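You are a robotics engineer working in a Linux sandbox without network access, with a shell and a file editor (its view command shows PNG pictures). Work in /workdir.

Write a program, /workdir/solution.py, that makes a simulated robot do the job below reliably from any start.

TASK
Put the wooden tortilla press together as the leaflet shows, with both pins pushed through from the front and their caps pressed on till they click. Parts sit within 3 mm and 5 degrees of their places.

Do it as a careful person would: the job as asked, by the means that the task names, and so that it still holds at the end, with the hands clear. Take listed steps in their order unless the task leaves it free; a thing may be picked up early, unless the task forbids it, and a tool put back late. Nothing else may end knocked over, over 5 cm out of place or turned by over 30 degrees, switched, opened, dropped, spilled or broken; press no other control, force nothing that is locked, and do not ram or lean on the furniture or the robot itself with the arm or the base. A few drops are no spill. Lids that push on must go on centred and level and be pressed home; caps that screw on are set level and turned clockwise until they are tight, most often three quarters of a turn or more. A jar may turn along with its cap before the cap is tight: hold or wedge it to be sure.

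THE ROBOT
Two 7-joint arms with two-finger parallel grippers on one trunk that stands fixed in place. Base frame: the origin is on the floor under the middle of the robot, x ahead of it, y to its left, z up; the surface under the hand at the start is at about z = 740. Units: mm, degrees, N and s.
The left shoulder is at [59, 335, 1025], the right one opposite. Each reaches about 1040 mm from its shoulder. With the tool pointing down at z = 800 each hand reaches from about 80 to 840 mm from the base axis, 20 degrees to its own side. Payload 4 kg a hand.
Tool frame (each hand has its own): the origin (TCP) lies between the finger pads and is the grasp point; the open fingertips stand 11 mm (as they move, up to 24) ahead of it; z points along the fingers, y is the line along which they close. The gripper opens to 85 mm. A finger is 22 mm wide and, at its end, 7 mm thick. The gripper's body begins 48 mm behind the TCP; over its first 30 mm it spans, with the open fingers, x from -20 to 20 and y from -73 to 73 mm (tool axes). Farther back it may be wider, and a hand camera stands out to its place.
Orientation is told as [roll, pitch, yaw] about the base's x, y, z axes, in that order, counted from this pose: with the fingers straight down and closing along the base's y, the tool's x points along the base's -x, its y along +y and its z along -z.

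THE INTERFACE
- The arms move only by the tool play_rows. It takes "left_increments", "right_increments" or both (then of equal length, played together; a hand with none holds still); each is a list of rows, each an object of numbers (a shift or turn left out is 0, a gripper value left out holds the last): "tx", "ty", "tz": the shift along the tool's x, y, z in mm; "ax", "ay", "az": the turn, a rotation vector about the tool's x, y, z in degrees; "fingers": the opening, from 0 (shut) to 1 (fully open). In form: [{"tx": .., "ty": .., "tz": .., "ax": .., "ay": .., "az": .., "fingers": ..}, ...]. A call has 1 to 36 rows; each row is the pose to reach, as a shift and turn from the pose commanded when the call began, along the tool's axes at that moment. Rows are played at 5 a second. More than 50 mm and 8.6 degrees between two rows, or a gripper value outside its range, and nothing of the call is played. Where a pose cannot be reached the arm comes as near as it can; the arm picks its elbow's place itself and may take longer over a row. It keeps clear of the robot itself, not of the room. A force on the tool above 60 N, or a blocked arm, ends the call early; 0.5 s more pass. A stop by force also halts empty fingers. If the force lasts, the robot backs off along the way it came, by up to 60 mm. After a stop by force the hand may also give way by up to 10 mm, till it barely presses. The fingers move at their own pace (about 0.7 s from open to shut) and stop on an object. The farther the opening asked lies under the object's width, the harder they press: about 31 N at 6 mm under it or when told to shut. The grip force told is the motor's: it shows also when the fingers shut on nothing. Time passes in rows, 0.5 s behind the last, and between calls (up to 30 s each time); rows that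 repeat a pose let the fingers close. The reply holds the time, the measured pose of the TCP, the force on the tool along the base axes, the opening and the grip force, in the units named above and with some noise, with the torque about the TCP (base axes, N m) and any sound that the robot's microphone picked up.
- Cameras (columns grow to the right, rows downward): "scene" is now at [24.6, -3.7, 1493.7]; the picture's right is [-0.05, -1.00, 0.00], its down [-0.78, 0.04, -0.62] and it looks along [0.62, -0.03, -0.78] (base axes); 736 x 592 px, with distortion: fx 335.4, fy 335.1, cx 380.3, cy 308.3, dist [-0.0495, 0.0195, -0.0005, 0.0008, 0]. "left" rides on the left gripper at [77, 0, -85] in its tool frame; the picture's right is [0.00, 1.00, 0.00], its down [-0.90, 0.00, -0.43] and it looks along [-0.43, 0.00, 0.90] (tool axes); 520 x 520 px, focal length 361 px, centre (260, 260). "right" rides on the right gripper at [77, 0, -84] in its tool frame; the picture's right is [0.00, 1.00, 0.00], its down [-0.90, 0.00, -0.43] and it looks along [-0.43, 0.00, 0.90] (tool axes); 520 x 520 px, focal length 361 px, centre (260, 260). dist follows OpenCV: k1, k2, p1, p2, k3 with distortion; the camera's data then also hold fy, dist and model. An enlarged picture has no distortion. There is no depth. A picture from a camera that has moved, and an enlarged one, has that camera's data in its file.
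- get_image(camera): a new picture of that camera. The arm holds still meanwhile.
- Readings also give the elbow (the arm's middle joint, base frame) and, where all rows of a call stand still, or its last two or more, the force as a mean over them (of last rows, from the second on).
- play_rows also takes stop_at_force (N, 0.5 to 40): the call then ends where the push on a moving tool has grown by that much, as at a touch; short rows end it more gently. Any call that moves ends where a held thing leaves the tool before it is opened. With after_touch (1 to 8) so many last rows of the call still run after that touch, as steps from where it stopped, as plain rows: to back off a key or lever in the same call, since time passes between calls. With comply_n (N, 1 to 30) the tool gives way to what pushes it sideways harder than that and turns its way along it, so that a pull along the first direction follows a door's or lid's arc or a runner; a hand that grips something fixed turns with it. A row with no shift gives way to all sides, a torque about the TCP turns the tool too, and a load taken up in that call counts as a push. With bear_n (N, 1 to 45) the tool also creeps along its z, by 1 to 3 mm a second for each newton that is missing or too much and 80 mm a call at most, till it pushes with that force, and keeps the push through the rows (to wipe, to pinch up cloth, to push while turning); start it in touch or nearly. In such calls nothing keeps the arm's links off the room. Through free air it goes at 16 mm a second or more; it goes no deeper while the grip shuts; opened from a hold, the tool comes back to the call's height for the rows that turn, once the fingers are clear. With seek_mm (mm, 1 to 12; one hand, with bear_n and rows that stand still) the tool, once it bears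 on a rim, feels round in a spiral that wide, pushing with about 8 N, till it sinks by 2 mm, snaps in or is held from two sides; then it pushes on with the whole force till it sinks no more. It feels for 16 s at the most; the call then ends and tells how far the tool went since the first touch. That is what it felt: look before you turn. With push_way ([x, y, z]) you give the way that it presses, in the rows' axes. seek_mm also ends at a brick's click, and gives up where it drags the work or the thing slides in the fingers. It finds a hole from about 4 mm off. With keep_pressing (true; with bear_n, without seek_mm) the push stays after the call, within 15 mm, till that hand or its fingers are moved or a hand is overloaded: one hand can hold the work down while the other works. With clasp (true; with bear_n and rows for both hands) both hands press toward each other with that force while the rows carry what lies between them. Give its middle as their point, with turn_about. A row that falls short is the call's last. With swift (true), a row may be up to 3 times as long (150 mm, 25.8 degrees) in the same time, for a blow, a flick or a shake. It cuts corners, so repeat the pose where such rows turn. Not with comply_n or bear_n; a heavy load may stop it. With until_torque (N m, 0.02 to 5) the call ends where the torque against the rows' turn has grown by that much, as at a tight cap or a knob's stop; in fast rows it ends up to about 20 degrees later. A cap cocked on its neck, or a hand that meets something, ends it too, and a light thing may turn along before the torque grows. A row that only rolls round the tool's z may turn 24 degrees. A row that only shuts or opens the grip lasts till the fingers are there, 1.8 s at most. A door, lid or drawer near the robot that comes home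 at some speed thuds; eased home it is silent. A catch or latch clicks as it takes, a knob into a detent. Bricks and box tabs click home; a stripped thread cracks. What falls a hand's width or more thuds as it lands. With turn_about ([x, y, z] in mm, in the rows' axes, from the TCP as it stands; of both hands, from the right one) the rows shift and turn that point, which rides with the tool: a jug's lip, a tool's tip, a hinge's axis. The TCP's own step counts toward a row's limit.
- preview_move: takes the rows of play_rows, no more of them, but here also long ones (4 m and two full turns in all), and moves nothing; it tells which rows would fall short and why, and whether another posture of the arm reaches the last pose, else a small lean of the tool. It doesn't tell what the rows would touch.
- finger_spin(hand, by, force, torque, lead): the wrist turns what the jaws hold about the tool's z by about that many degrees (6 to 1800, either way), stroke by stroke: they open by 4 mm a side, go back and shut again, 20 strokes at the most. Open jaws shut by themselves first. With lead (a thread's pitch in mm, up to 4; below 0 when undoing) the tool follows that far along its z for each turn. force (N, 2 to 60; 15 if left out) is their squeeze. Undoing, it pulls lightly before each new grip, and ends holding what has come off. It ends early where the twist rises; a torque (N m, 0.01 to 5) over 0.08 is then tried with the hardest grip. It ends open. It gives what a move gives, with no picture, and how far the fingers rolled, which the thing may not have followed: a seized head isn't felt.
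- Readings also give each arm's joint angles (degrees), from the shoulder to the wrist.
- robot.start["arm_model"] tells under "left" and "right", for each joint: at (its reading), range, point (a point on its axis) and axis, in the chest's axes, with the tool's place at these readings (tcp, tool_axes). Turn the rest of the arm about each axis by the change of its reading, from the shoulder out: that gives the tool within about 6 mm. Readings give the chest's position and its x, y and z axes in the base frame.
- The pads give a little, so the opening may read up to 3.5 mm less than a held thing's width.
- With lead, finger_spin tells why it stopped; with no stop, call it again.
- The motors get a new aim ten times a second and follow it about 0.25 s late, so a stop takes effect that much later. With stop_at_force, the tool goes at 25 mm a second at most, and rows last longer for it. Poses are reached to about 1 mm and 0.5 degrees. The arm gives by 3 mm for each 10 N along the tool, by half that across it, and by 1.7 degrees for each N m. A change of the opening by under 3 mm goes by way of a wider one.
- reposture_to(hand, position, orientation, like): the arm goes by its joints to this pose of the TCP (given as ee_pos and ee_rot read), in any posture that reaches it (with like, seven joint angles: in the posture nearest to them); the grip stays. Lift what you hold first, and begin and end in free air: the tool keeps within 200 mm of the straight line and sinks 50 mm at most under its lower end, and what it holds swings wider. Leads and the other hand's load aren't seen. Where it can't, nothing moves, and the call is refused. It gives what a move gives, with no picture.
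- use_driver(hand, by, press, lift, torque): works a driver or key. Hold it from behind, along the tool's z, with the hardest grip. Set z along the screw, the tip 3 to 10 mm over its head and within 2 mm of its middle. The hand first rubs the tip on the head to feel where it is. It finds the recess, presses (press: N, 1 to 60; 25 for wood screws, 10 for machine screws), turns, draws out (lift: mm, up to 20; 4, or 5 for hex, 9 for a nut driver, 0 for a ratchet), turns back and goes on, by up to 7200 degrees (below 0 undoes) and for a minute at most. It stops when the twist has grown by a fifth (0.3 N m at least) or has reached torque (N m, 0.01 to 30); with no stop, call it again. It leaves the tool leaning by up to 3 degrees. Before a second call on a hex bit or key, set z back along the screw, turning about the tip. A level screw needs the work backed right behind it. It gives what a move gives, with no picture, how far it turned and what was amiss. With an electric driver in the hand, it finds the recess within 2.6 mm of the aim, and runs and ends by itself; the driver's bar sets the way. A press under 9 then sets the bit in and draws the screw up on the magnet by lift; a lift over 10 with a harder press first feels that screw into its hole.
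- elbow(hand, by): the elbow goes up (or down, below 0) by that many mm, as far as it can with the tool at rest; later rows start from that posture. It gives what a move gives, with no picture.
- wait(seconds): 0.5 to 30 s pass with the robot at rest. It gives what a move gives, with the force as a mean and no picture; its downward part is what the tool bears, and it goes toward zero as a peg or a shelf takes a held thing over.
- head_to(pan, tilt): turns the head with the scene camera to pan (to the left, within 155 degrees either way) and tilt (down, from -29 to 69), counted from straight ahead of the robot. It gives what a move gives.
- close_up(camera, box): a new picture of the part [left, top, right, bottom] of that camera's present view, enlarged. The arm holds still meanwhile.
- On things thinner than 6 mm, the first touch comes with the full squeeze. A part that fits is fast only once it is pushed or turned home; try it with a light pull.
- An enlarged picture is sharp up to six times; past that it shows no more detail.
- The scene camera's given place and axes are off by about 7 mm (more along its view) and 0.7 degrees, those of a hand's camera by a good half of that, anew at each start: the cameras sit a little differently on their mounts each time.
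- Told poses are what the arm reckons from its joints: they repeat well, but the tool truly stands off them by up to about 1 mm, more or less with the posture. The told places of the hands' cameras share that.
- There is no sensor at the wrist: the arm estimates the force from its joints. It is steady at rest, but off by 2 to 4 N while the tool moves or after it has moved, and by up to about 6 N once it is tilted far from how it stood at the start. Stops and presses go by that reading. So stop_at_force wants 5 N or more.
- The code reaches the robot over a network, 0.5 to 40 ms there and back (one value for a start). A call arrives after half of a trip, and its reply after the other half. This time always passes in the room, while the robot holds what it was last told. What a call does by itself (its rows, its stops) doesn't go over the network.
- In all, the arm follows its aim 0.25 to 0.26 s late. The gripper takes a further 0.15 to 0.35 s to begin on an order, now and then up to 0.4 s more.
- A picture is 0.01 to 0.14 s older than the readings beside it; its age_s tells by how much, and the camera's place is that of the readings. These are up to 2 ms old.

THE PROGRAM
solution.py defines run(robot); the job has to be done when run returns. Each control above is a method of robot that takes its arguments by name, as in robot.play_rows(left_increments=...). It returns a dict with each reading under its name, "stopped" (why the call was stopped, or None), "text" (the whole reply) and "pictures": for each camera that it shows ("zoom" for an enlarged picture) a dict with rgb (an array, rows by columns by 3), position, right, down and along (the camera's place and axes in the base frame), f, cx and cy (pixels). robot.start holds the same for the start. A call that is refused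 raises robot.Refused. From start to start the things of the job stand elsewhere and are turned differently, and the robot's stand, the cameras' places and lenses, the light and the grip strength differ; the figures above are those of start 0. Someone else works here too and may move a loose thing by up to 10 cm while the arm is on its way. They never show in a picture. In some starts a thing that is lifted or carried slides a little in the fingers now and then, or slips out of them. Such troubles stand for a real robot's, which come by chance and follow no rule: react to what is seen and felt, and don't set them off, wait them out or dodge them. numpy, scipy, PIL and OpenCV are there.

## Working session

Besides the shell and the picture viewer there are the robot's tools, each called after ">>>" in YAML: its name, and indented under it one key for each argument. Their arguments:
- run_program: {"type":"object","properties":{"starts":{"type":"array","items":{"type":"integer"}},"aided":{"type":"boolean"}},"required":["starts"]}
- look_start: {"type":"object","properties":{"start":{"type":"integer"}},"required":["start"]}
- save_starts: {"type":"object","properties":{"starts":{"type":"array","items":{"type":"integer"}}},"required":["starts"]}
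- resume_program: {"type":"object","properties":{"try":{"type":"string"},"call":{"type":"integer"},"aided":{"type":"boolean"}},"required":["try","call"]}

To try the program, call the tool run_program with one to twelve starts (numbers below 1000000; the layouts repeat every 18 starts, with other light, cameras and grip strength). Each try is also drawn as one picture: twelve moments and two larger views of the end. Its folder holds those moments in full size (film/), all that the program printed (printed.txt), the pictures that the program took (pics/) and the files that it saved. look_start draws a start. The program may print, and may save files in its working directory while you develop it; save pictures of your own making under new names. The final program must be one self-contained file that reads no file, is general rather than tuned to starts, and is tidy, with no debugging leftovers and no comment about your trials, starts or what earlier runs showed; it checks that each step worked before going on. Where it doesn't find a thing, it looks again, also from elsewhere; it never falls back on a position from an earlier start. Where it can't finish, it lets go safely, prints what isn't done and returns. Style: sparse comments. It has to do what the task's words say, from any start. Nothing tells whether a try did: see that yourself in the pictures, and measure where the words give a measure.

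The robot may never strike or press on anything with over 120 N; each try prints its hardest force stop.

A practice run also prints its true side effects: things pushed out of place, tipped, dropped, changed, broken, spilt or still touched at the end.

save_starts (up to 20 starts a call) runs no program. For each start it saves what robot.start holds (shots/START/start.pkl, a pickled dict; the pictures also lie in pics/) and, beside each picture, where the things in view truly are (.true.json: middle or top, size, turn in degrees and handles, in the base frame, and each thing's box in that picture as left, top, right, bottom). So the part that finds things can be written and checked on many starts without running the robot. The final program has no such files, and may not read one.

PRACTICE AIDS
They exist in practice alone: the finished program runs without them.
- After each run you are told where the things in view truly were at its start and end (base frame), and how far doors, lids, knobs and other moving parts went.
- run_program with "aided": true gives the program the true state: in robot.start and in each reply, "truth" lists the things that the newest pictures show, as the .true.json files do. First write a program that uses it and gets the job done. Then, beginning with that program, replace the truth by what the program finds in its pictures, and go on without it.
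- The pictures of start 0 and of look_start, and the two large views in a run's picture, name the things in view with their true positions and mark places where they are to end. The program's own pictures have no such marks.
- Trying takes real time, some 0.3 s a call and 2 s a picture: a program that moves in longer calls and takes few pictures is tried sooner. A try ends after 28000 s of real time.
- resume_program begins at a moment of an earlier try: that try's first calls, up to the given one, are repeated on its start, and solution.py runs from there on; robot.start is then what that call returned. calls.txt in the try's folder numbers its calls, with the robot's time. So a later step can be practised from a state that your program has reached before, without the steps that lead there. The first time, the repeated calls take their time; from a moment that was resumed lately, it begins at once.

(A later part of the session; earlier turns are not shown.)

```bash
cd /workdir/dev; cat f_bench.py
```

```text
# ---------------------------------------------------------------- knowing where things are

# How far a pose may be off, in mm along and degrees about x, y and z.
ON_TABLE = (12, 12, 1, 0.2, 0.2, 12)
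ROUGHLY = (12, 12, 8, 1, 1, 12)
ANYHOW = (12, 12, 8, 12, 12, 12)
ROLLED = (12, 12, 1, 0.6, 0.6, 12)
HELD = (0.7, 0.4, 0.7, 0.5, 0.7, 0.5)
SLID = (3, 0.5, 3, 0.6, 6, 0.6)
NUDGED = (4, 4, 0.4, 0.1, 0.1, 2)
IN_SEAT = (2, 2, 1.5, 1.2, 1.2, 1.2)
ARM_ERROR = (0.3, 0.3, 0.3, 0.04, 0.04, 0.04)
SCENE_ERROR = (1, 1, 1.5, 0.04, 0.04, 0.1)
MOUNT_ERROR = (6, 6, 9, 0.7, 0.7, 0.7)


class Thing:
    """A thing on the table (no parent), in a hand or seated on the base; `local` is None while it is lost."""

    def __init__(self, kind):
        self.kind, self.parent, self.local = kind, None, None
        self.last_seen, self.tumbled = None, False

    @property
    def pose(self):
        return self.local if self.parent is None else self.parent.pose @ self.local

    @property
    def middle(self):
        return carry(self.pose, self.kind.shape.middle)

    @property
    def corners(self):
        return carry(self.pose, self.kind.shape.corners)

    def put(self, pose, parent=None):
        self.parent, self.local = parent, pose if parent is None else inv(parent.pose) @ pose

    def lose(self):
        if self.local is not None:
            self.last_seen = self.pose
        self.parent, self.local, self.tumbled = None, None, bool(self.kind.grips)


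def levelled(kind, pose):
    """The pose put flat on the table, with its place and heading kept."""
    x, y, _ = carry(pose, kind.shape.middle)
    lying = min((R @ S for R in kind.lyings for S in kind.alike), key=lambda R: np.linalg.norm(R[2, :3] - pose[2, :3]))
    T = turn(Z, heading((pose @ inv(lying))[:3, 0])) @ lying @ shift(*-kind.shape.middle)
    return shift(x, y, TABLE - carry(T, kind.shape.corners)[:, 2].min()) @ T


def unrolled(pose):
    """The same pose of a round thing, with its y axis level."""
    return pose @ turn(X, np.degrees(np.arctan2(-pose[2, 1], pose[2, 2])))


def nearest_alike(kind, pose, like):
    if kind.round:
        D = inv(pose) @ like
        return pose @ turn(X, np.degrees(np.arctan2(D[2, 1] - D[1, 2], D[1, 1] + D[2, 2])))
    return min((pose @ S for S in kind.alike), key=lambda T: apart(T, like)[1])


def misfit(seat, pose):
    """By how many mm along the base's axes, and by how many degrees, a pose on the base is off the seat."""
    return pose[:3, 3] - seat.pose[:3, 3], apart(pose, nearest_alike(seat.kind, seat.pose, pose))[1]


def sits(seat, pose):
    offset, angle = misfit(seat, pose)
    return (np.abs(offset) < (2.2, 16 if seat.kind is PIN else 2.5, 2.2)).all() and angle < 3.5


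def cube(point, half):
    return np.asarray(point) + box(*[(-half, half)] * 3)


class Bench:
    """The things on the table, and the looks that keep their poses true."""

    def __init__(self, robot):
        self.link = Link(robot)
        self.hands = [Hand(self.link, "left", 1), Hand(self.link, "right", -1)]
        self.scene = Camera(self.link, "scene")
        self.things = [Thing(kind) for kind in (BASE, LID, REST, LEVER, LEAFLET, POST, POST, BLOCK, BLOCK, PIN, PIN, CAP, CAP)]
        self.base, _, self.rest, _, self.leaflet = self.things[:5]
        self.table, self.calibrated = None, False

    def other(self, hand):
        return self.hands[hand is self.hands[0]]

    def known(self, *but):
        return [thing for thing in self.things if thing.local is not None and thing not in but]

    def bodies(self, *but):
        return [(thing.kind.shape, thing.pose) for thing in self.known(*but)]

    def tall(self):
        return [(TRUNK, SAME)] + [(LEAFLET.shape, thing.pose) for thing in self.known() if thing is self.leaflet]

    def seat_under(self, kind, pose):
        """The seat that a part at this pose is in, fully or partly."""
        for seat in SEATS:
            if seat.kind is kind:
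                offset, angle = misfit(seat, inv(self.base.pose) @ pose)
                way = np.array(seat.way[0])
                if angle < 12 and np.linalg.norm(offset - way * np.clip(offset @ way / (way @ way), 0, 1)) < 6:
                    return seat
        return None

    def look(self, camera, points=None):
        view = camera.shoot(points)
        view.screens = [body for hand in self.hands for body in hand.bodies()[:1 if hand is camera.hand else None]]
        LOG.view(self, view)  #DEV
        return view

    def measure(self, views, spreads, guesses=None, reach=5.0, jitters=None, camera=None):
        """Fits things, with what is seated on them, to the views; `poses` of the result holds their new local poses.

        Each view may be off by its jitter, and the mount of `camera` is measured too if that is given.
        """
        starts = {thing: (guesses or {}).get(thing, thing.local) for thing in spreads}
        pivots = {thing: (0, 0, 12) if thing.parent in self.hands else carry(starts[thing], thing.kind.shape.middle)
                  for thing in spreads}
        shown = list(spreads) + [thing for thing in self.known(*spreads) if thing.parent in spreads]
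        tools = {hand: hand.pose for hand in self.hands}

        def poses(x):
            return {thing: about(pivots[thing], nudge(v)) @ starts[thing] for thing, v in zip(spreads, x.reshape(-1, 6))}

        def layout(x):
            local, errors = poses(x), x.reshape(-1, 6)[len(spreads):]
            frames = {None: SAME, self.base: local.get(self.base, self.base.local), **tools}
            bodies = [(thing.kind.shape, frames[thing.parent] @ local.get(thing, thing.local)) for thing in shown]
            return [(view.told @ view.camera.mount @ nudge(errors[-1] + error), bodies) for view, error in zip(views, errors)]

        spread = [*spreads.values(), *(jitters or [np.zeros(6)] * len(views)), MOUNT_ERROR if camera else np.zeros(6)]
        fit = Fit(views, layout, np.hstack(spread), self.bodies(*shown), reach)
        fit.poses = poses(fit.x)
        fit.mount = camera and camera.mount @ nudge(fit.x[-6:])
        return fit

    def trim_mount(self, camera, views):
        """Refines a hand camera's mount on its views of the base and, for the near range, on its open fingers."""
        near = copy.copy(views[-1])
        near.screens = []

        def layout(x):
            error, place, *jitters = map(nudge, x.reshape(-1, 6))
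            far = [(view.told @ camera.mount @ error @ jitter, [(BASE.shape, self.base.pose @ place)])
                   for view, jitter in zip(views, jitters)]
            return far + [(near.told @ camera.mount @ error, [(OPEN_PADS, near.told @ inv(camera.seat))])]

        fit = Fit([*views, near], layout, np.hstack([MOUNT_ERROR, NUDGED, *[ARM_ERROR] * len(views)]), [], 2.5)
        LOG.note('trim', fit.x[:12], fit.doubt[:6], fit.hits[:, 0] / fit.count[:, 0])  #DEV
        if fit.hits[-1, 0] > 0.6 * fit.count[-1, 0]:
            camera.mount = camera.mount @ nudge(fit.x[:6])
            self.base.put(self.base.pose @ nudge(fit.x[6:12]))

    def adopt(self, fit):
        for thing, local in fit.poses.items():
            thing.local = local
        LOG.fit(self, fit)  #DEV

    def outline_table(self, view):
        blue = paint_maps(view, self.scene.white)["table"] > 0
        labels = cv2.connectedComponents(blue.astype(np.uint8))[1]
        pixels = view.project(box(np.arange(350, 800, 10), np.arange(-400, 400, 10), (TABLE,)))
        u, v = pixels[view.inside(pixels)].astype(int).T
        top = np.argwhere(labels == 1 + np.bincount(labels[v, u], minlength=2)[1:].argmax())[:, ::-1]
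        rim = view.at_height(cv2.convexHull(top.astype(np.int32))[:, 0], TABLE)
        self.table = Solid(np.vstack([rim + 900 * Z, rim - 900 * Z]))
        for hand in self.hands:
            hand.hub = np.array([rim[:, 0].min() + 200, 0.6 * hand.arm.shoulder[1], TABLE])

    def evidence(self, view, thing):
        """The paint maps, blanked where the robot or another thing accounts for them."""
        view.pose = view.told @ view.camera.mount
        maps = paint_maps(view, view.camera.white)
        blank = silhouette(view, solids_of(view.screens), 3)
        if view.camera is self.scene:
            top = Solid(np.vstack([self.table.points * (1, 1, 0) + z * Z for z in (TABLE - 1, TABLE)]))
            maps["any"] *= silhouette(view, [(top, SAME)])
        for other in self.known(thing):
            for solid, paint in other.kind.pieces[:len(other.kind.shape.solids)]:
                covered = silhouette(view, [(solid, other.pose)], 2)
                if paint == "any":
                    blank |= covered
                for name in {paint, "any"}:
                    maps[name][covered] = 0
        return {name: np.where(blank, 0, m) for name, m in maps.items()}

    def agreement(self, view, thing, pose):
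        """How well the colours bear out this pose (-1 to 1), and the share of the thing that is in sight."""
        maps = paint_maps(view, view.camera.white)
        eye, values, seen = view.pose[:3, 3], [], []
        for solid, paint in thing.kind.pieces[:len(thing.kind.shape.solids)]:
            blend = np.random.default_rng(0).dirichlet(np.full(len(solid.points), 1.5 / len(solid.points)), 60)
            points = carry(pose, blend @ solid.points)
            pixels = view.project(points)
            shown = view.inside(pixels) & ((points - eye) @ view.pose[:3, 2] > 15)
            shown &= ~hidden(points, eye, view.screens, 4) & ~hidden(points, eye, self.bodies(thing), -1)
            u, v = pixels[shown].round().astype(int).T
            values += list(np.max([maps[name][v, u] for name in {paint, thing.kind.pieces[-1][1]}], 0))
            seen += list(shown)
        return np.sum(values) / max(len(values), 5), np.mean(seen)

    def floors(self, thing):
        """Heights that the thing may lie on, each with a test for the points over it."""
        others = [other for other in self.known(thing) if other.parent not in self.hands]
        flat = [other for other in others if other.kind in (BASE, LID, REST)]

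        def over(other, grid, z):
            return other.kind.shape.solids[0].gap(carry(inv(other.pose), grid * (1, 1, 0) + z * Z))

        def free(grid):
            return np.all([self.table.gap(grid) < 0] + [over(other, grid, TABLE + 5) > 0 for other in flat], 0)

        yield TABLE, free
        for other in flat if thing.tumbled or thing.kind.round else ():
            top = carry(other.pose, other.kind.shape.solids[0].points)[:, 2].max()
            yield top, lambda grid, other=other, top=top: over(other, grid, top - 4) < 0

    def guesses(self, thing, views, middle, reach):
        """Scored poses round a point at which the colours of the views suggest the thing."""
        kind, found, guesses = thing.kind, [], []
        for view in views:
            maps = self.evidence(view, thing)
            for lying in kind.lyings if thing.tumbled else kind.lyings[:1]:
                for floor, allowed in self.floors(thing):
                    found += search(view, maps, kind, lying, floor, np.asarray(middle, float), reach, allowed)
        for score, pose in sorted(found, key=lambda pair: -pair[0]):
            gaps = [apart(T @ shift(*kind.shape.middle), nearest_alike(kind, pose, T) @ shift(*kind.shape.middle))
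                    for _, T in guesses]
            if score > 0.5 * max(pair[0] for pair in guesses[:1] or [(0,)]) and all(d > 15 or a > 20 for d, a in gaps):
                guesses.append((score, pose))
            if len(guesses) == (12 if thing.tumbled else 7):
                break
        if thing.tumbled:
            seats = [self.base.pose @ seat.pose for seat in SEATS if seat.kind is kind]
            for pose in [thing.last_seen if thing.local is None else thing.pose, *seats]:
                agreement = max(self.agreement(view, thing, pose)[0] for view in views)
                guesses += [(0.5 * agreement, pose)] * int(agreement > 0.2)
        return guesses

    def seek(self, thing, views, middle, reach, closer=None):
        """Searches the views round a point and fits the likeliest poses, on `closer` views if given."""
        kind, best, guesses = thing.kind, None, self.guesses(thing, views, middle, reach)
        spreads = [self.freedom(thing)] + [ANYHOW] * thing.tumbled
        for (score, pose), spread in itertools.product(guesses, spreads):
            fit = self.measure(closer or views, {thing: spread}, {thing: pose}, max(5, kind.shape.radius / 12))
            fit.merit = fit.quality + 0.5 * score
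            if spread is ANYHOW:
                fit.merit -= 0.1 + 0.04 * self.unsupported(thing, fit.poses[thing])
            LOG.verbose and LOG.note('   try', round(score, 2), round(fit.quality, 2), fit.x[:6], [np.round(self.agreement(v, thing, fit.poses[thing]), 2) for v in fit.views], self.plausible(thing, fit))  #DEV
            if (fit.quality > (0.3 if kind is LEAFLET else 0.5) and (best is None or fit.merit > best.merit)
                    and self.plausible(thing, fit)):
                best = fit
        LOG.note('seek', kind.name, [round(float(g[0]), 2) for g in guesses], best and round(best.quality, 2))  #DEV
        if best is None:
            return False
        if thing.local is not None:
            best.poses[thing] = nearest_alike(kind, best.poses[thing], thing.local)
        self.adopt(best)
        return True

    def freedom(self, thing):
        if not self.calibrated or thing.kind is LEAFLET:
            return ROUGHLY
        return ROLLED if thing.kind.round else ON_TABLE

    def unsupported(self, thing, pose):
        """By how much the thing would float, or lie in the table, at this pose."""
        height = carry(pose, thing.kind.shape.corners)[:, 2].min() - TABLE
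        return max(-height, min(height, *(clearance(thing.kind.shape, pose, *body) for body in self.bodies(thing))), 0)

    def plausible(self, thing, fit):
        """Whether the fitted pose shows the thing's colours and is not inside another thing."""
        pose = fit.poses[thing]
        looks = np.array([self.agreement(view, thing, pose) for view in fit.views])
        others = [other for other in self.known(thing) if other.parent is not thing]
        if self.calibrated and self.seat_under(thing.kind, pose):
            others = [other for other in others if other.kind is thing.kind]
        return (looks[:, 0] @ looks[:, 1] > 0.35 * looks[:, 1].sum()
                and all(clearance(thing.kind.shape, pose, other.kind.shape, other.pose) > -6 for other in others))

    def confirm(self, thing, views):
        """Refines a loose thing's pose, searching its surroundings if it has tumbled or been moved."""
        if not thing.tumbled:
            guess = thing.local if thing.kind.round else levelled(thing.kind, thing.local)
            fit = self.measure(views, {thing: self.freedom(thing)}, {thing: guess}, 8)
            if fit.quality > 0.72 and self.plausible(thing, fit):
                self.adopt(fit)
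                return True
            LOG.fit(self, fit, 'rejected')  #DEV
            thing.tumbled = True
        return self.seek(thing, views, thing.middle, 130)

    def review(self, view):
        """Notices loose things that are not where they were; finds them again or marks them as lost."""
        view.pose = view.told @ view.camera.mount
        for thing in self.known():
            if thing.parent is None and thing.kind is not LEAFLET:
                agreement, seen = self.agreement(view, thing, thing.pose)
                small = thing.kind.shape.radius * view.pixels_per_mm(thing.middle) < 25 and thing.kind.round
                if seen > 0.5 and agreement < 0.1 and not small:
                    LOG.note('review: missing', thing.kind.name, agreement, seen)  #DEV
                    if not self.seek(thing, [view], thing.middle, 130):
                        thing.lose()

    def tiles(self):
        """Enlarged scene pictures that together show the table."""
        return [self.look(self.scene, box((270, 950), (y - 230, y + 230), (TABLE, TABLE + 60))) for y in (380, 30, -320)]

    def survey(self, things):
        """Finds these things as they were laid out."""
        whole = self.look(self.scene)
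        self.scene.white = table_colour(whole)
        self.outline_table(whole)
        tiles = self.tiles()
        for thing in things:
            views = tiles if thing.kind in (BLOCK, POST) else [whole]
            self.seek(thing, views, (650, 50, TABLE), 700, [whole] if thing.kind is LEAFLET else tiles)

    def stock_rest(self):
        """Expects the pins and caps in the cradles of their rest."""
        for kind, cradles in CRADLES.items() if self.rest.local is not None else ():
            for thing, cradle in zip([thing for thing in self.things if thing.kind is kind], cradles):
                thing.put(self.rest.pose @ cradle)
```

```bash
cd /workdir/dev; cat g_plan.py
```

```text
# ---------------------------------------------------------------- planning

CRUISE = TABLE + 140
REGRIP = 3.0
# Searches for a load's way: the tries, and by how much it may come nearer to the table's edge and go higher.
CARRYING = (400, 0, 15), (400, 0, 50), (700, 0, 130), (1000, 60, 200), (1500, np.inf, np.inf)
PARK = np.array([-72, 4.5, 3.6, 95.5, 0, 80, 135.0])

# A leg is a chain of tool poses from a stance out into free air, with the arm's postures along it.
Leg = namedtuple("Leg", "poses postures")
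Stance = namedtuple("Stance", "cost tool empty laden backing", defaults=(None, None))
Plan = namedtuple("Plan", "cost thing hand grip source target onward")


def tilt(tool):
    return np.degrees(np.arccos(np.clip(-tool[2, 2], -1, 1)))


def lowest(tool, width, load=None):
    balls = hand_balls(width, load)
    return (carry(tool, balls[:, :3])[:, 2] - balls[:, 3]).min()


def slope_to(point, tool):
    """A way up that leans towards a point."""
    inward = (point - tool[:3, 3]) * (1, 1, 0)
    return Z + 0.35 * inward / max(np.linalg.norm(inward), 100)


def aloft(hand, tool, width, load=None):
    """The tool raised over all the parts and drawn in."""
    return shift(*(max(0.0, CRUISE - lowest(tool, width, load)) * slope_to(hand.arm.shoulder, tool))) @ tool


def hoisted(hand, tool, width, load, bodies):
    """The tool raised no more than it takes to bring hand and load well clear: what falls from low stays near."""
    balls, way = hand_balls(width, load), slope_to(hand.hub, tool)
    centres, floor = carry(tool, balls[:, :3]), lowest(tool, width, load)
    height = max(0.0, TABLE + 42 - floor)
    while floor + height < CRUISE and ball_gaps((centres + height * way, balls[:, 3]), bodies).min() < 32:
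        height += 10
    return shift(*(height * way)) @ tool


def crowding(shapes, tools, bodies):
    """A cost for how near (shape, pose in the tool, margin) triples come to the table and to the bodies."""
    gaps = np.full(len(bodies) + 1, 12.0)
    for T, (shape, local, margin) in itertools.product(tools, shapes):
        pose = T @ local
        gaps[-1] = min(gaps[-1], carry(pose, shape.corners)[:, 2].min() - TABLE - margin)
        for i, body in enumerate(bodies):
            extra = margin + 12 * (body[0] is LEAFLET.shape)
            gaps[i] = clearance(shape, pose, *body, gaps[i] + extra) - extra
        if gaps.min() < 1.2:
            return np.inf
    return 0.5 * ((1 - gaps / 12) ** 2).sum()


def hand_shapes(width):
    return [(gripper(round(width)), SAME, 0), (WRIST, SAME, 7)]


def ball_gaps(balls, bodies=(), other=None):
    """The least gap between an arm's balls and each body, and then another arm's balls."""
    centres, radii = balls
    gaps = [(shape.gap(carry(inv(T), centres)) - radii).min() for shape, T in bodies]
    if other:
        between = cdist(centres.reshape(-1, 3), other[0].reshape(-1, 3))
        gaps.append((between - np.tile(radii, len(centres))[:, None] - np.tile(other[1], len(other[0]))).min())
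    return np.array(gaps)


def ease(hand, tool):
    """The least that it can cost to hold the tool like this."""
    postures = hand.arm.postures(tool) if tilt(tool) < 78 else ()
    return hand.arm.strain(postures).min() + 0.5 * (tilt(tool) / 45) ** 2 if len(postures) else np.inf


def stances(hand, tool, ways):
    """Stances at the tool pose from which the arm can follow each of the ways, the easiest first."""
    postures = hand.arm.postures(tool)
    for q in postures[np.argsort(hand.arm.strain(postures))[:7]] if len(postures) else ():
        legs = []
        for poses in ways:
            chain = hand.arm.follow(q, [tool, *tween([tool, *poses], 45)])
            if chain is None or ball_gaps(hand.balls(chain), [(TRUNK, SAME)])[0] < 10:
                break
            legs.append(Leg(poses, chain))
        else:
            strain = hand.arm.strain(np.vstack([leg.postures for leg in legs]))
            yield Stance((strain[0] + strain.max()) / 2 + 0.5 * (tilt(tool) / 45) ** 2, tool, *legs)


class Site:
    """A pose at which a part is taken or left, and the shifts that lead it from there into free air."""

    def __init__(self, bench, thing, pose, way=(40 * Z,), taken=False, level=False, seat=None):
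        kind = thing.kind
        self.bench, self.kind, self.way, self.seat = bench, kind, way, seat
        self.spare = 16 if taken else 8
        self.bodies = bench.bodies(thing)
        self.loose = [(other.kind.shape, other.pose) for other in bench.known(thing, bench.base, bench.rest)
                      if other.parent is None]
        pose = unrolled(pose) if kind.round else pose
        self.poses = [pose] if (level if kind.round else taken) else [pose @ S for S in kind.alike]
        self.leans = (0, 7, -7, 14, -14) if taken and not level and kind in (LID, LEVER) else (0,)
        self.options, self.stance, self.backings = map(functools.cache, (self.options, self.stance, self.backings))

    def options(self, hand, grip):
        """(Least cost, part pose, lean) for a grip, the cheapest first."""
        out = [(ease(hand, pose @ grip.pose @ turn(X, lean)) + abs(lean) / 5, pose, lean)
               for pose in self.poses for lean in self.leans]
        return sorted((option for option in out if option[0] < np.inf), key=lambda option: option[0])

    def least(self, hand, grip):
        return min((option[0] for option in self.options(hand, grip.lead)), default=np.inf)

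    def stance(self, hand, grip):
        best = None
        for least, pose, lean in self.options(hand, grip.lead):
            if best and least > best.cost - 0.1:
                break
            stance = self.try_out(hand, grip, pose, pose @ grip.pose @ turn(X, lean))
            if stance and (not best or stance.cost + abs(lean) / 5 < best.cost):
                best = stance._replace(cost=stance.cost + abs(lean) / 5)
        return best

    def try_out(self, hand, grip, pose, tool):
        opening, load = grip.width + self.spare, (self.kind.shape, inv(grip.pose))
        empty, laden = [tool @ shift(0, 0, -70)], [shift(*offset) @ tool for offset in self.way]
        empty.append(aloft(hand, empty[-1], opening))
        laden.append(hoisted(hand, laden[-1], grip.width, load, self.bodies))
        cost = crowding(hand_shapes(grip.width), [tool, *tween([tool, *laden], 25)], self.bodies)
        if cost < np.inf:
            cost = max(cost, crowding(hand_shapes(opening), [tool, *tween([tool, *empty], 18)], self.bodies))
        if cost == np.inf or min(clearance(shape, tool, self.kind.shape, pose) - margin
                                 for shape, _, margin in hand_shapes(grip.width + 12)) < 1:
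            return None
        if self.seat:
            cost += crowding([(*load, 0)], tween([tool, *laden], 25), self.loose)
            cost += self.blindness(hand, grip, shift(*self.way[self.seat.hover]) @ tool)
        for stance in stances(hand, tool, (empty, laden)) if cost < np.inf else ():
            if self.seat and self.kind is CAP:
                backing = self.backing(hand, grip, stance)
                if backing is None:
                    continue
                stance = stance._replace(backing=backing, cost=stance.cost + backing.cost)
            return stance._replace(cost=stance.cost + cost)
        return None

    def blindness(self, hand, grip, tool):
        """A cost if the hand's camera can't see the part's leading end from here."""
        eye, pose = tool @ hand.camera.seat, tool @ inv(grip.pose)
        spots = carry(pose, self.kind.key)
        shown = hand.camera.first.inside(hand.camera.first.project(spots, eye), 25)
        shown &= ~hidden(spots, eye[:3, 3], [(gripper(grip.width), tool), (self.kind.shape, pose), *self.bodies], -0.5)
        return 2.0 * (1 - min(1.0, 2 * shown.mean()))

    def backing(self, hand, grip, stance):
        """The other hand's best stance behind the pin's head that keeps clear of this one."""
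        other = self.bench.other(hand)
        balls = hand.balls(np.vstack([stance.empty.postures, stance.laden.postures]), grip.width + self.spare)
        for backing in self.backings(other):
            gap = ball_gaps(other.balls(backing.empty.postures, 0), other=balls)[0]
            if gap > 15:
                return backing._replace(cost=backing.cost + max(0.0, 1 - gap / 50))
        return None

    def backings(self, hand):
        """Stances in which the shut fingertips touch the head of the pin that is to be capped."""
        head = self.poses[0] @ shift(-CAP_DEPTH - 22, 0, 2)
        tip, out = box((-11, 11), (-7, 7), (fingertip(0),)), []
        for bearing, slope, roll in itertools.product(range(-60, 61, 30), range(15, 76, 15), range(0, 360, 90)):
            way = turn(Z, bearing) @ turn(Y, -slope) @ turn(Z, roll) @ DOWN
            corners = carry(way, tip)
            tool = head @ shift(*-corners[corners[:, 0] > corners[:, 0].max() - 1].mean(0)) @ way
            back = shift(*(-22 * head[:3, 0])) @ tool
            poses = [back, back @ shift(0, 0, -50), aloft(hand, back @ shift(0, 0, -50), 0)]
            if ease(hand, tool) < np.inf:
                cost = crowding(hand_shapes(0), [shift(*(-3 * head[:3, 0])) @ tool, *tween([tool, *poses], 22)],
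                                [body for body in self.bodies if body[0] is not PIN.shape]) + (bearing / 60) ** 2
                found = itertools.islice(stances(hand, tool, [poses]), 3) if cost < np.inf else ()
                out += [stance._replace(cost=stance.cost + cost) for stance in found]
        return sorted(out, key=lambda stance: stance.cost)


def seat_site(bench, thing, seat):
    base = bench.base.pose
    return Site(bench, thing, base @ seat.pose, np.array(seat.way) @ base[:3, :3].T, seat=seat)


def best_plan(thing, holds, source, goals, setbacks):
    """The cheapest move with one of the (hand, grip) pairs to one of the (site, plan from there on) goals."""
    options, best = [], None
    for hand, grip in holds:
        for site, onward in goals if source.least(hand, grip) < np.inf else ():
            extra = grip.cost + 1.5 * setbacks[hand, grip.lead] + (onward.cost + REGRIP if onward else 0)
            options.append((source.least(hand, grip) + site.least(hand, grip) + extra, extra, hand, grip, site, onward))
    for least, extra, hand, grip, site, onward in sorted(options, key=lambda option: option[0]):
        limit = best.cost if best else np.inf
        if least >= limit - 0.3:
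            break
        start = source.stance(hand, grip)
        end = start and start.cost + site.least(hand, grip) + extra < limit and site.stance(hand, grip)
        if end and start.cost + end.cost + extra < limit:
            best = Plan(start.cost + end.cost + extra, thing, hand, grip, start, end, onward)
    return best


def last_move(plan):
    return last_move(plan.onward) if plan.onward else plan


def spare_poses(bench, thing, lying=SAME):
    """Poses on free parts of the table to put a thing down at, the handiest first."""
    kind, bodies, given = thing.kind, bench.bodies(thing), []
    grid = box(np.arange(300, 800, 25), np.arange(-525, 526, 25), (TABLE,))
    half = kind in (BLOCK, POST) and lying[2, 2] > 0.7
    flat = levelled(kind, lying)
    flat = shift(*-carry(flat, kind.shape.middle) * (1, 1, 0)) @ flat
    for spot, yaw in itertools.product(grid[np.argsort(np.linalg.norm(grid - (440, 0, 0), axis=1))],
                                       range(0, 180 if half else 360, 45)):
        if all(yaw != turned or np.linalg.norm(spot - place) > 110 for place, turned in given):
            pose, margin = shift(*spot[:2]) @ turn(Z, yaw) @ flat, 60 if kind.round else 22
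            if (bench.table.gap(carry(pose, kind.shape.corners)).max() < -margin
                    and bench.table.gap(spot) < -90
                    and all(clearance(kind.shape, pose, *body, margin + 1) > margin for body in bodies)):
                given.append((spot, yaw))
                yield pose


def plan_transfer(bench, thing, source, target, setbacks):
    """The first move on a thing's way to the target: straight there, or to where it can be gripped better.

    A fallen thing may have to be turned as it lies before it can be set upright.
    """
    holds, goals = list(itertools.product(bench.hands, thing.kind.grips)), [(target, None)]
    best = best_plan(thing, holds, source, goals, setbacks)
    fallen = not thing.kind.round and abs(thing.pose[2, 2]) < 0.7
    for layer, lying in enumerate([SAME, thing.pose][:1 + fallen]):
        if best and best.cost < 9 + 6 * layer or not any(source.stance(*hold) for hold in holds):
            break
        onwards = ((pose, best_plan(thing, holds, Site(bench, thing, pose, taken=True, level=True), goals, setbacks))
                   for pose in itertools.islice(spare_poses(bench, thing, lying), 60))
        stations = ((Site(bench, thing, pose, level=True), onward) for pose, onward in onwards if onward)
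        goals = goals + list(itertools.islice(stations, 20))
        best = best_plan(thing, holds, source, goals, setbacks)
    return best


def plan_drag(bench, thing):
    """The hand and stance with which the shut fingertips can draw a hemmed-in thing towards free table, if any."""
    shape, bodies, options = thing.kind.shape, bench.bodies(thing), []

    def room(offset):
        T = shift(*offset) @ thing.pose
        return (sum(min(gap, 3 * gap) for gap in (clearance(shape, T, *body, 50) for body in bodies))
                + min(100, -bench.table.gap(carry(T, shape.corners)).max())
                - 0.3 * min(np.linalg.norm((hand.hub - T[:3, 3])[:2]) for hand in bench.hands))

    offset = max((45 * turn(Z, angle)[:3, 0] for angle in range(0, 360, 20)), key=lambda way: room(way / 3) + room(way))
    top = shift(*thing.middle[:2], thing.corners[:, 2].max())
    for hand, slant, roll in itertools.product(bench.hands, (0, 25), range(0, 360, 30)):
        way = turn(unit(np.cross(top[:3, 3] - hand.arm.shoulder, Z)), slant) @ turn(Z, roll) @ DOWN
        tool = top @ way @ shift(0, 0, -fingertip(0))
        end = shift(*offset) @ tool
        ways = [shift(0, 0, 12) @ tool, aloft(hand, shift(0, 0, 40) @ tool, 0)], [end, aloft(hand, shift(0, 0, 40) @ end, 0)]
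        cost = crowding(hand_shapes(0), tween([ways[0][1], tool, *ways[1]], 15), bodies)
        if cost < np.inf and (stance := next(stances(hand, tool, ways), None)):
            options.append((cost + stance.cost + slant / 25, hand, stance))
    return min(options, key=lambda option: option[0])[1:] if options else None


def handier_shift(bench):
    """A shift over free table that brings the base well nearer to where both hands work with ease, if there is one."""
    base, middle = bench.base.pose, np.array([520, 0])
    loose = [(thing.kind.shape, thing.pose) for thing in bench.known(bench.base) if thing.parent is None]
    room = [clearance(BASE.shape, base, *body, 25) - 1 for body in loose]

    def gain(offset):
        return np.linalg.norm(base[:2, 3] - middle) - np.linalg.norm(base[:2, 3] + offset[:2] - middle)

    offsets = box(range(-105, 106, 15), range(-105, 106, 15), (0,))
    for offset in sorted(offsets, key=lambda offset: 0.3 * np.linalg.norm(offset) - gain(offset)):
        if gain(offset) > 25 and all(clearance(BASE.shape, T, *body, 25) > gap
                                     for T in tween([base, shift(*offset) @ base], 15) for body, gap in zip(loose, room)):
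            return offset
    return None


def vantages(bench, hand, point, distance):
    """(Cost, posture, tool) triples with which the hand's camera looks at the point from over all the parts."""
    out = []
    for slant, roll in itertools.product([0 * X, *(a * turn(Z, b)[:3, 0] for a in (22, 42) for b in range(0, 360, 60))],
                                         range(0, 360, 40)):
        tool = shift(*point) @ turn(slant) @ turn(Z, roll) @ DOWN @ shift(0, 0, -distance) @ inv(hand.camera.seat)
        tool = aloft(hand, tool, hand.width)
        postures = hand.arm.postures(tool)
        if len(postures) and tilt(tool) < 55:
            strain = hand.arm.strain(postures)
            q = postures[strain.argmin()]
            if ball_gaps(hand.balls(q[None]), bench.tall()).min() > 35:
                out.append((strain.min() + 0.5 * (tilt(tool) / 45) ** 2, q, tool))
    return out


def connect(start, goal, free, tries):
    """Postures that join two others by free straight steps: a tree grows from each end till they meet."""
    chance, trees = np.random.default_rng(0), [[[start]], [[goal]]]
    for spread in np.geomspace(3, tries / 30, tries):
        aim = start + (goal - start) * chance.uniform() + chance.normal(0, spread, 7) * (1, 0.7, 1, 0.7, 1, 0.7, 1)
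        if free(aim, aim):
            paths = [min(tree, key=lambda path: np.linalg.norm(path[-1] - aim)) for tree in trees]
            reached = [free(path[-1], aim) for path in paths]
            if all(reached):
                return paths[0] + [aim] + paths[1][::-1]
            for tree, path in itertools.compress(zip(trees, paths), reached):
                tree.append(path + [aim])
    return None


def route(bench, hand, goal):
    """Postures that lead to the goal, clear of the things, the trunk and the other arm.

    An empty hand stays over all the parts; a load is carried low and well inside the table's edges if that can be done.
    """
    start, other = hand.joints, bench.other(hand)
    theirs, bodies = other.balls(other.joints[None], load=other.burden()), bench.bodies(hand.load)

    def gaps(postures):
        centres, radii = balls = hand.balls(postures, load=hand.burden())
        out, floor = list(ball_gaps(balls, bench.tall(), theirs) - 35), (centres[..., 2] - radii).min()
        if not hand.load:
            return np.array([*out, floor - CRUISE + 12])
        middle = (hand.arm.forward(postures)[0] @ hand.load.local @ np.r_[hand.load.kind.shape.middle, 1])[:, :3]
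        near = centres[..., 2] - radii < CRUISE + 20
        around = ball_gaps((centres[near], np.broadcast_to(radii, near.shape)[near]), bodies) if near.any() else 99
        return np.array([*out, floor - TABLE - 30, *np.broadcast_to(around, len(bodies)) - 25,
                         -140 - bench.table.gap(middle).max(), -middle[:, 2].max()])

    def free(a, b):
        return hand.arm.room(b).min() > 2 and (gaps(np.linspace(a, b, int(np.abs(b - a).max() / 2.5) + 1)) >= wanted).all()

    def swings(a, b):
        path = hand.arm.forward(np.linspace(a, b, 15))[0][:, :3, 3]
        off = np.linalg.norm(path - np.linspace(path[0], path[-1], 15), axis=1).max()
        if off < (30 if hand.load else 170) and path[:, 2].min() > min(path[0, 2], path[-1, 2]) - 35:
            return [b]
        return swings(a, (a + b) / 2) + swings((a + b) / 2, b)

    if gaps(goal[None])[len(bench.tall())] < -35:
        raise Trouble(f"the {other.name} arm is in the way")
    ends = np.minimum(0, gaps(np.array([start, goal])) - 5)
    for tries, *slack in CARRYING if hand.load else [(1500, 0, 0)]:
        wanted = ends - np.r_[np.zeros(len(ends) - 2), slack]
        if stops := [start, goal] if free(start, goal) else connect(start, goal, free, tries):
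            out, at = [], 0
            while at < len(stops) - 1:
                ahead = next(i for i in range(len(stops) - 1, at, -1) if i == at + 1 or free(stops[at], stops[i]))
                out, at = out + swings(stops[at], stops[ahead]), ahead
            return out
    raise Trouble(f"the {hand.name} arm has no free way")
```

```bash
cd /workdir/dev; sed -n 1,300p h_job.py
```

```text
# ---------------------------------------------------------------- the job

PRESS_ERRORS = ARM_ERROR, SCENE_ERROR


def displacement(kind, pose, before):
    pose = nearest_alike(kind, pose, before)
    return np.linalg.norm(carry(pose, kind.shape.corners) - carry(before, kind.shape.corners), axis=1).max()


def moved(kind, pose, before):
    """Whether a thing is so far from where it was that plans made round it are void."""
    return displacement(kind, pose, before) > 9


class Fitting:
    """The moves that bring a held part from over its seat into it; offsets are in the base's axes."""

    def __init__(self, job, hand, seat, goal):
        self.job, self.hand, self.seat, self.goal = job, hand, seat, goal
        self.hover = np.array(seat.way[seat.hover], float)

    def aim(self, offset):
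        return self.job.base.pose @ shift(*offset) @ self.goal @ inv(self.hand.load.local)

    def offset(self):
        return misfit(self.seat, inv(self.job.base.pose) @ self.hand.load.pose)[0]

    def go(self, *offsets, pace=2.5, touch=None):
        hand = self.hand
        inside = np.linalg.norm(offsets[-1]) < np.linalg.norm(self.hover) - 5
        hand.escape = [self.aim(offset) for offset in self.seat.way[0 if inside else self.seat.hover:]]
        hand.escape.append(aloft(hand, hand.escape[-1], hand.width, hand.burden()))
        stopped = hand.move(*map(self.aim, offsets), pace=pace, touch=touch)
        LOG.note('   go', np.array(offsets[-1], float), 'at', self.offset(), 'F', hand.force @ self.job.base.pose[:3, :3], stopped)  #DEV
        return stopped

    def approach(self):
        if self.go(*self.seat.way[self.seat.hover:][::-1], pace=5, touch=12):
            raise Trouble(f"something is in the way of the {self.seat.name}")

    def line_up(self):
        """Hovers before the seat till a look shows the part well in line."""
        for _ in range(3):
            self.job.gauge(self.hand)
            error = np.linalg.norm(self.offset() - self.hover)
            self.go(self.hover)
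            if error < 3:
                break

    def sink(self):
        """Lowers a block or post into its mortise, feeling round for it if the rim is met."""
        self.approach()
        for _ in range(3):
            self.line_up()
            self.go((0, 0, 25), (0, 0, -2), touch=11)
            if self.offset()[2] > 18:
                self.hand.feel_down()
            if 1.5 < self.offset()[2] < 18:
                self.go((*self.offset()[:2], -2), pace=2, touch=14)
            if self.offset()[2] < 9:
                return
            self.go(self.hover, pace=6)
        raise Trouble(f"the {self.seat.name} would not go into its mortise")

    def lay(self):
        """Lowers the lid or the lever between its cheeks and brings its bore in line with theirs."""
        self.approach()
        for dy in (0, 0, 1, -1):
            self.line_up()
            x, _, top = self.hover
            sweep = [(x, dy + side, top - drop) for side, drop in ((0, 0), (0, 8.5), (1.4, 9), (-1.4, 9.5), (0, 10))]
            self.go(*sweep, (x, 0, 2.5), touch=12)
            self.job.gauge(self.hand)
            if abs(self.offset()[2] - 2.5) < 3:
                self.go((0, 0, 2), (0, 0, -1), pace=2, touch=9)
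                return
            self.hand.move(shift(0, 0, self.hover[2]) @ self.hand.pose, pace=6)
        raise Trouble(f"the {self.seat.name} would not go between its cheeks")

    def pin(self):
        """Pushes a pin through the bores, looking after each stage: a blocked pin only slides the press."""
        self.approach()
        self.line_up()
        for stage in (-84, -64, -22, 0.7):
            for dx, dz in ((0, 0), (0, 2), (0, -2), (2, 0), (-2, 0), (0, 4), (0, -4)):
                start = self.offset()[1]
                self.go((dx, start, dz), (dx, stage, dz), touch=14)
                self.job.gauge(self.hand)
                if self.offset()[1] > stage - 2.5:
                    break
                self.go(self.offset() - 9 * Y)
            else:
                raise Trouble(f"the {self.seat.name} would not go through")

    def cap(self, backing):
        """Presses a cap on till it clicks, while the other hand backs the pin's head."""
        job, other, link = self.job, self.job.bench.other(self.hand), self.hand.link
        behind, *way = (job.base.pose @ T for T in backing)
        other.escape = way
        if other.move(*way[1::-1], pace=5, touch=12):
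            raise Trouble("something is in the way behind the pin")
        other.move(behind, pace=2, touch=10)
        self.approach()
        for dx, dz in ((0, 0), (0, 0), (0, 2), (0, -2), (2, 0), (-2, 0)):
            self.line_up()
            clicks, pushed = link.clicks, 0
            self.go((dx, 16, dz), (dx, 0, dz), touch=16)
            while link.clicks == clicks and pushed < 14:
                pushed += 3.5
                self.hand.move(shift(*(-3.5 * job.base.pose[:3, 1])) @ self.hand.pose, pace=1.5)
                LOG.note('   push', pushed, 'at', self.offset(), 'F', self.hand.force @ job.base.pose[:3, :3])  #DEV
            self.hand.move(shift(*(pushed * job.base.pose[:3, 1])) @ self.hand.pose, pace=3)
            if link.clicks > clicks:
                return
            self.go(self.hover)
        raise Trouble(f"the {self.seat.name} did not click")


class Job:
    def __init__(self, robot):
        self.bench = Bench(robot)
        self.base, self.hands = self.bench.base, self.bench.hands
        self.filled, self.setbacks = {}, Counter()
        self.ready, self.begun, self.tried = False, None, None

    # ------------------------------------------------------------ getting about

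    def travel(self, hand, posture, tool=None):
        if np.abs(posture - hand.joints).max() > 2:
            *stops, _ = route(self.bench, hand, posture)
            for stop in stops:
                hand.swing(stop)
            hand.swing(posture, tool)

    def enter(self, hand, leg):
        self.travel(hand, leg.postures[-1], leg.poses[-1])

    def park(self, *hands):
        for hand in hands:
            if np.linalg.norm(hand.pose[:3, 3] - hand.arm.tool_at(PARK)[:3, 3]) > 40:
                self.travel(hand, np.r_[PARK[:6], np.clip(hand.joints[6], -140, 140)])

    def leave(self, hand):
        """Takes the hand's way out into free air."""
        poses, hand.escape = hand.escape, []
        if poses:
            hand.move(*poses, pace=22)

    def let_go(self, hand, parent=None):
        width = hand.grip.width + 8
        if hand.load:
            hand.load.put(hand.load.pose, parent)
        hand.open_to(width)
        back = hand.pose @ shift(0, 0, -70)
        hand.escape = [back, aloft(hand, back, width)]
        hand.move(hand.pose @ shift(0, 0, -22), pace=7)
        self.leave(hand)

    def peer(self, point, distance):
        """Brings the handier camera over a point; gives its hand, or None if neither gets there."""
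        options = [(*vantage, hand) for hand in self.hands for vantage in vantages(self.bench, hand, point, distance)]
        if not options:
            return None
        _, posture, tool, hand = min(options, key=lambda option: option[0])
        self.park(self.bench.other(hand))
        self.travel(hand, posture, tool)
        return hand

    # ------------------------------------------------------------ getting ready

    def calibrate(self, hand):
        """Measures the mount of a hand's camera from unlike views of the base."""
        bench, views, tools = self.bench, [], []
        self.park(bench.other(hand))
        for distance in (320, 200, 320, 200):
            def price(vantage):
                cost, posture, tool = vantage
                novelty = min((apart(tool, T)[1] for T in tools), default=0)
                return cost + np.abs(posture - hand.joints).max() / 120 - min(novelty, 90) / 35

            options = vantages(bench, hand, self.base.pose[:3, 3], distance)
            if not options:
                raise Trouble(f"the {hand.name} camera can't be brought over the base")
            _, posture, tool = min(options, key=price)
            self.travel(hand, posture, tool)
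            views.append(bench.look(hand.camera))
            tools.append(tool)
            if len(views) == 1 and not bench.seek(self.base, views, self.base.middle, 140):
                raise Trouble(f"the {hand.name} camera did not see the base")
        fit = bench.measure(views, {self.base: (12, 12, 0.5, 0.1, 0.1, 3)}, {self.base: levelled(BASE, self.base.pose)},
                            14, [ARM_ERROR] * 4, hand.camera)
        LOG.note('calibrated', hand.name, fit.x[-6:], fit.doubt[-6:], fit.x[6:-6].reshape(-1, 6).std(0))  #DEV
        if (fit.hits < 0.5 * fit.count).any():
            LOG.fit(bench, fit, 'rejected')  #DEV
            raise Trouble(f"the {hand.name} camera's views of the base disagree")
        bench.adopt(fit)
        hand.camera.mount = fit.mount
        bench.trim_mount(hand.camera, views)

    def calibrate_scene(self):
        bench, true = self.bench, self.base.pose
        view = bench.look(bench.scene, cube(true[:3, 3], 130))
        if not bench.seek(self.base, [view], self.base.middle, 60):
            raise Trouble("the scene camera did not see the base")
        seen = self.base.pose
        self.base.put(true)
        if apart(seen, true)[0] > 45:
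            raise Trouble("the base was moved while the cameras were measured")
        bench.scene.mount = inv(view.told) @ true @ inv(seen) @ view.told @ bench.scene.mount
        fit = bench.measure([view], {self.base: np.zeros(6)}, reach=3, camera=bench.scene)
        bench.scene.mount = fit.mount
        LOG.note('calibrated scene', step_between(SAME, fit.mount), fit.doubt[-6:], fit.quality)  #DEV

    def prepare(self):
        bench = self.bench
        bench.calibrated = False
        self.park(*self.hands)
        bench.survey([self.base, bench.leaflet])
        if self.base.local is None:
            raise Trouble("the base was not found")
        for hand in self.hands:
            self.calibrate(hand)
        self.park(*self.hands)
        self.calibrate_scene()
        bench.calibrated = True
        bench.survey([thing for thing in bench.things if thing is not self.base and not thing.kind.round])
        bench.stock_rest()
        self.choose_front()
        self.ready = True

    def choose_front(self):
        """The base is alike at both ends: its front is the side towards the robot, or else the handier side."""
        true = self.base.pose
        facing = true[:2, 1] @ unit(true[:2, 3])
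        if abs(facing) < 0.3:
            facing = -true[1, 1]
        self.base.put(true @ turn(Z, 180 * (facing < 0)))

    # ------------------------------------------------------------ finding and taking parts

    def find(self, thing):
        """Looks for a lost thing: round where it was, all over the table, and then from the hands."""
        bench = self.bench
        self.park(*self.hands)
        spots = [self.base.pose[:3, 3] + (110, 0, 0), *box((400, 700), (-350, 0, 350), (TABLE,))]
        if thing.last_seen is not None:
            spots.insert(0, np.r_[carry(thing.last_seen, thing.kind.shape.middle)[:2], TABLE + 20])
            reach = 110 + thing.kind.shape.radius
            if bench.seek(thing, [bench.look(bench.scene, cube(spots[0], reach))], spots[0], reach):
                return
        if bench.seek(thing, bench.tiles(), (600, 30, TABLE), 650):
            return
        for spot in spots:
            hand = self.peer(spot, 330)
            if hand and bench.seek(thing, [bench.look(hand.camera)], spot, 260):
                return
        thing.lose()
        raise Trouble(f"a {thing.kind.name} was not found")

    def examine(self, thing, hand):
        view = self.bench.look(hand.camera, cube(thing.middle, thing.kind.shape.radius + 16))
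        if not self.bench.confirm(thing, [view]):
            thing.lose()

    def source(self, thing):
        """The site where a loose thing is taken."""
        pose, seat = inv(self.base.pose) @ thing.pose, self.bench.seat_under(thing.kind, thing.pose)
        if seat:
            way = (np.array(seat.way) - misfit(seat, pose)[0] * (np.abs(seat.way[0]) > 20)) @ self.base.pose[:3, :3].T
        else:
            tops = [other.corners[:, 2].max() for other in self.bench.known(thing, self.bench.leaflet)
                    if clearance(thing.kind.shape, thing.pose, other.kind.shape, other.pose, 50) < 50]
            way = [Z * max(35, max(tops, default=0) + 8 - thing.corners[:, 2].min())]
        return Site(self.bench, thing, thing.pose, way, taken=True)

    def come_over(self, plan):
        """Brings the hand over the thing and looks; gives the stance there, or None if the plan no longer holds."""
        bench, (_, thing, hand, grip, stance, *_) = self.bench, plan
        self.tried = hand, grip.lead
        self.park(bench.other(hand))
        hand.open_to(grip.width + 16)
        self.enter(hand, stance.empty)
        planned = {other: other.pose for other in bench.known()}
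        bench.review(bench.look(bench.scene))
        if thing.parent is self.base:
            self.sight(hand)
        elif thing.local is not None and apart(thing.pose, planned[thing])[0] < 60:
            self.examine(thing, hand)
        if any(other.local is None or moved(other.kind, other.pose, pose) for other, pose in planned.items()):
            LOG.note('things changed')  #DEV
            return None
        change = nearest_alike(thing.kind, thing.pose, planned[thing]) @ inv(planned[thing])
        empty, laden = (leg._replace(poses=[change @ T for T in leg.poses]) for leg in (stance.empty, stance.laden))
        return stance._replace(tool=change @ stance.tool, empty=empty, laden=laden)

    def reach_down(self, hand, stance):
        hand.escape = stance.empty.poses
```

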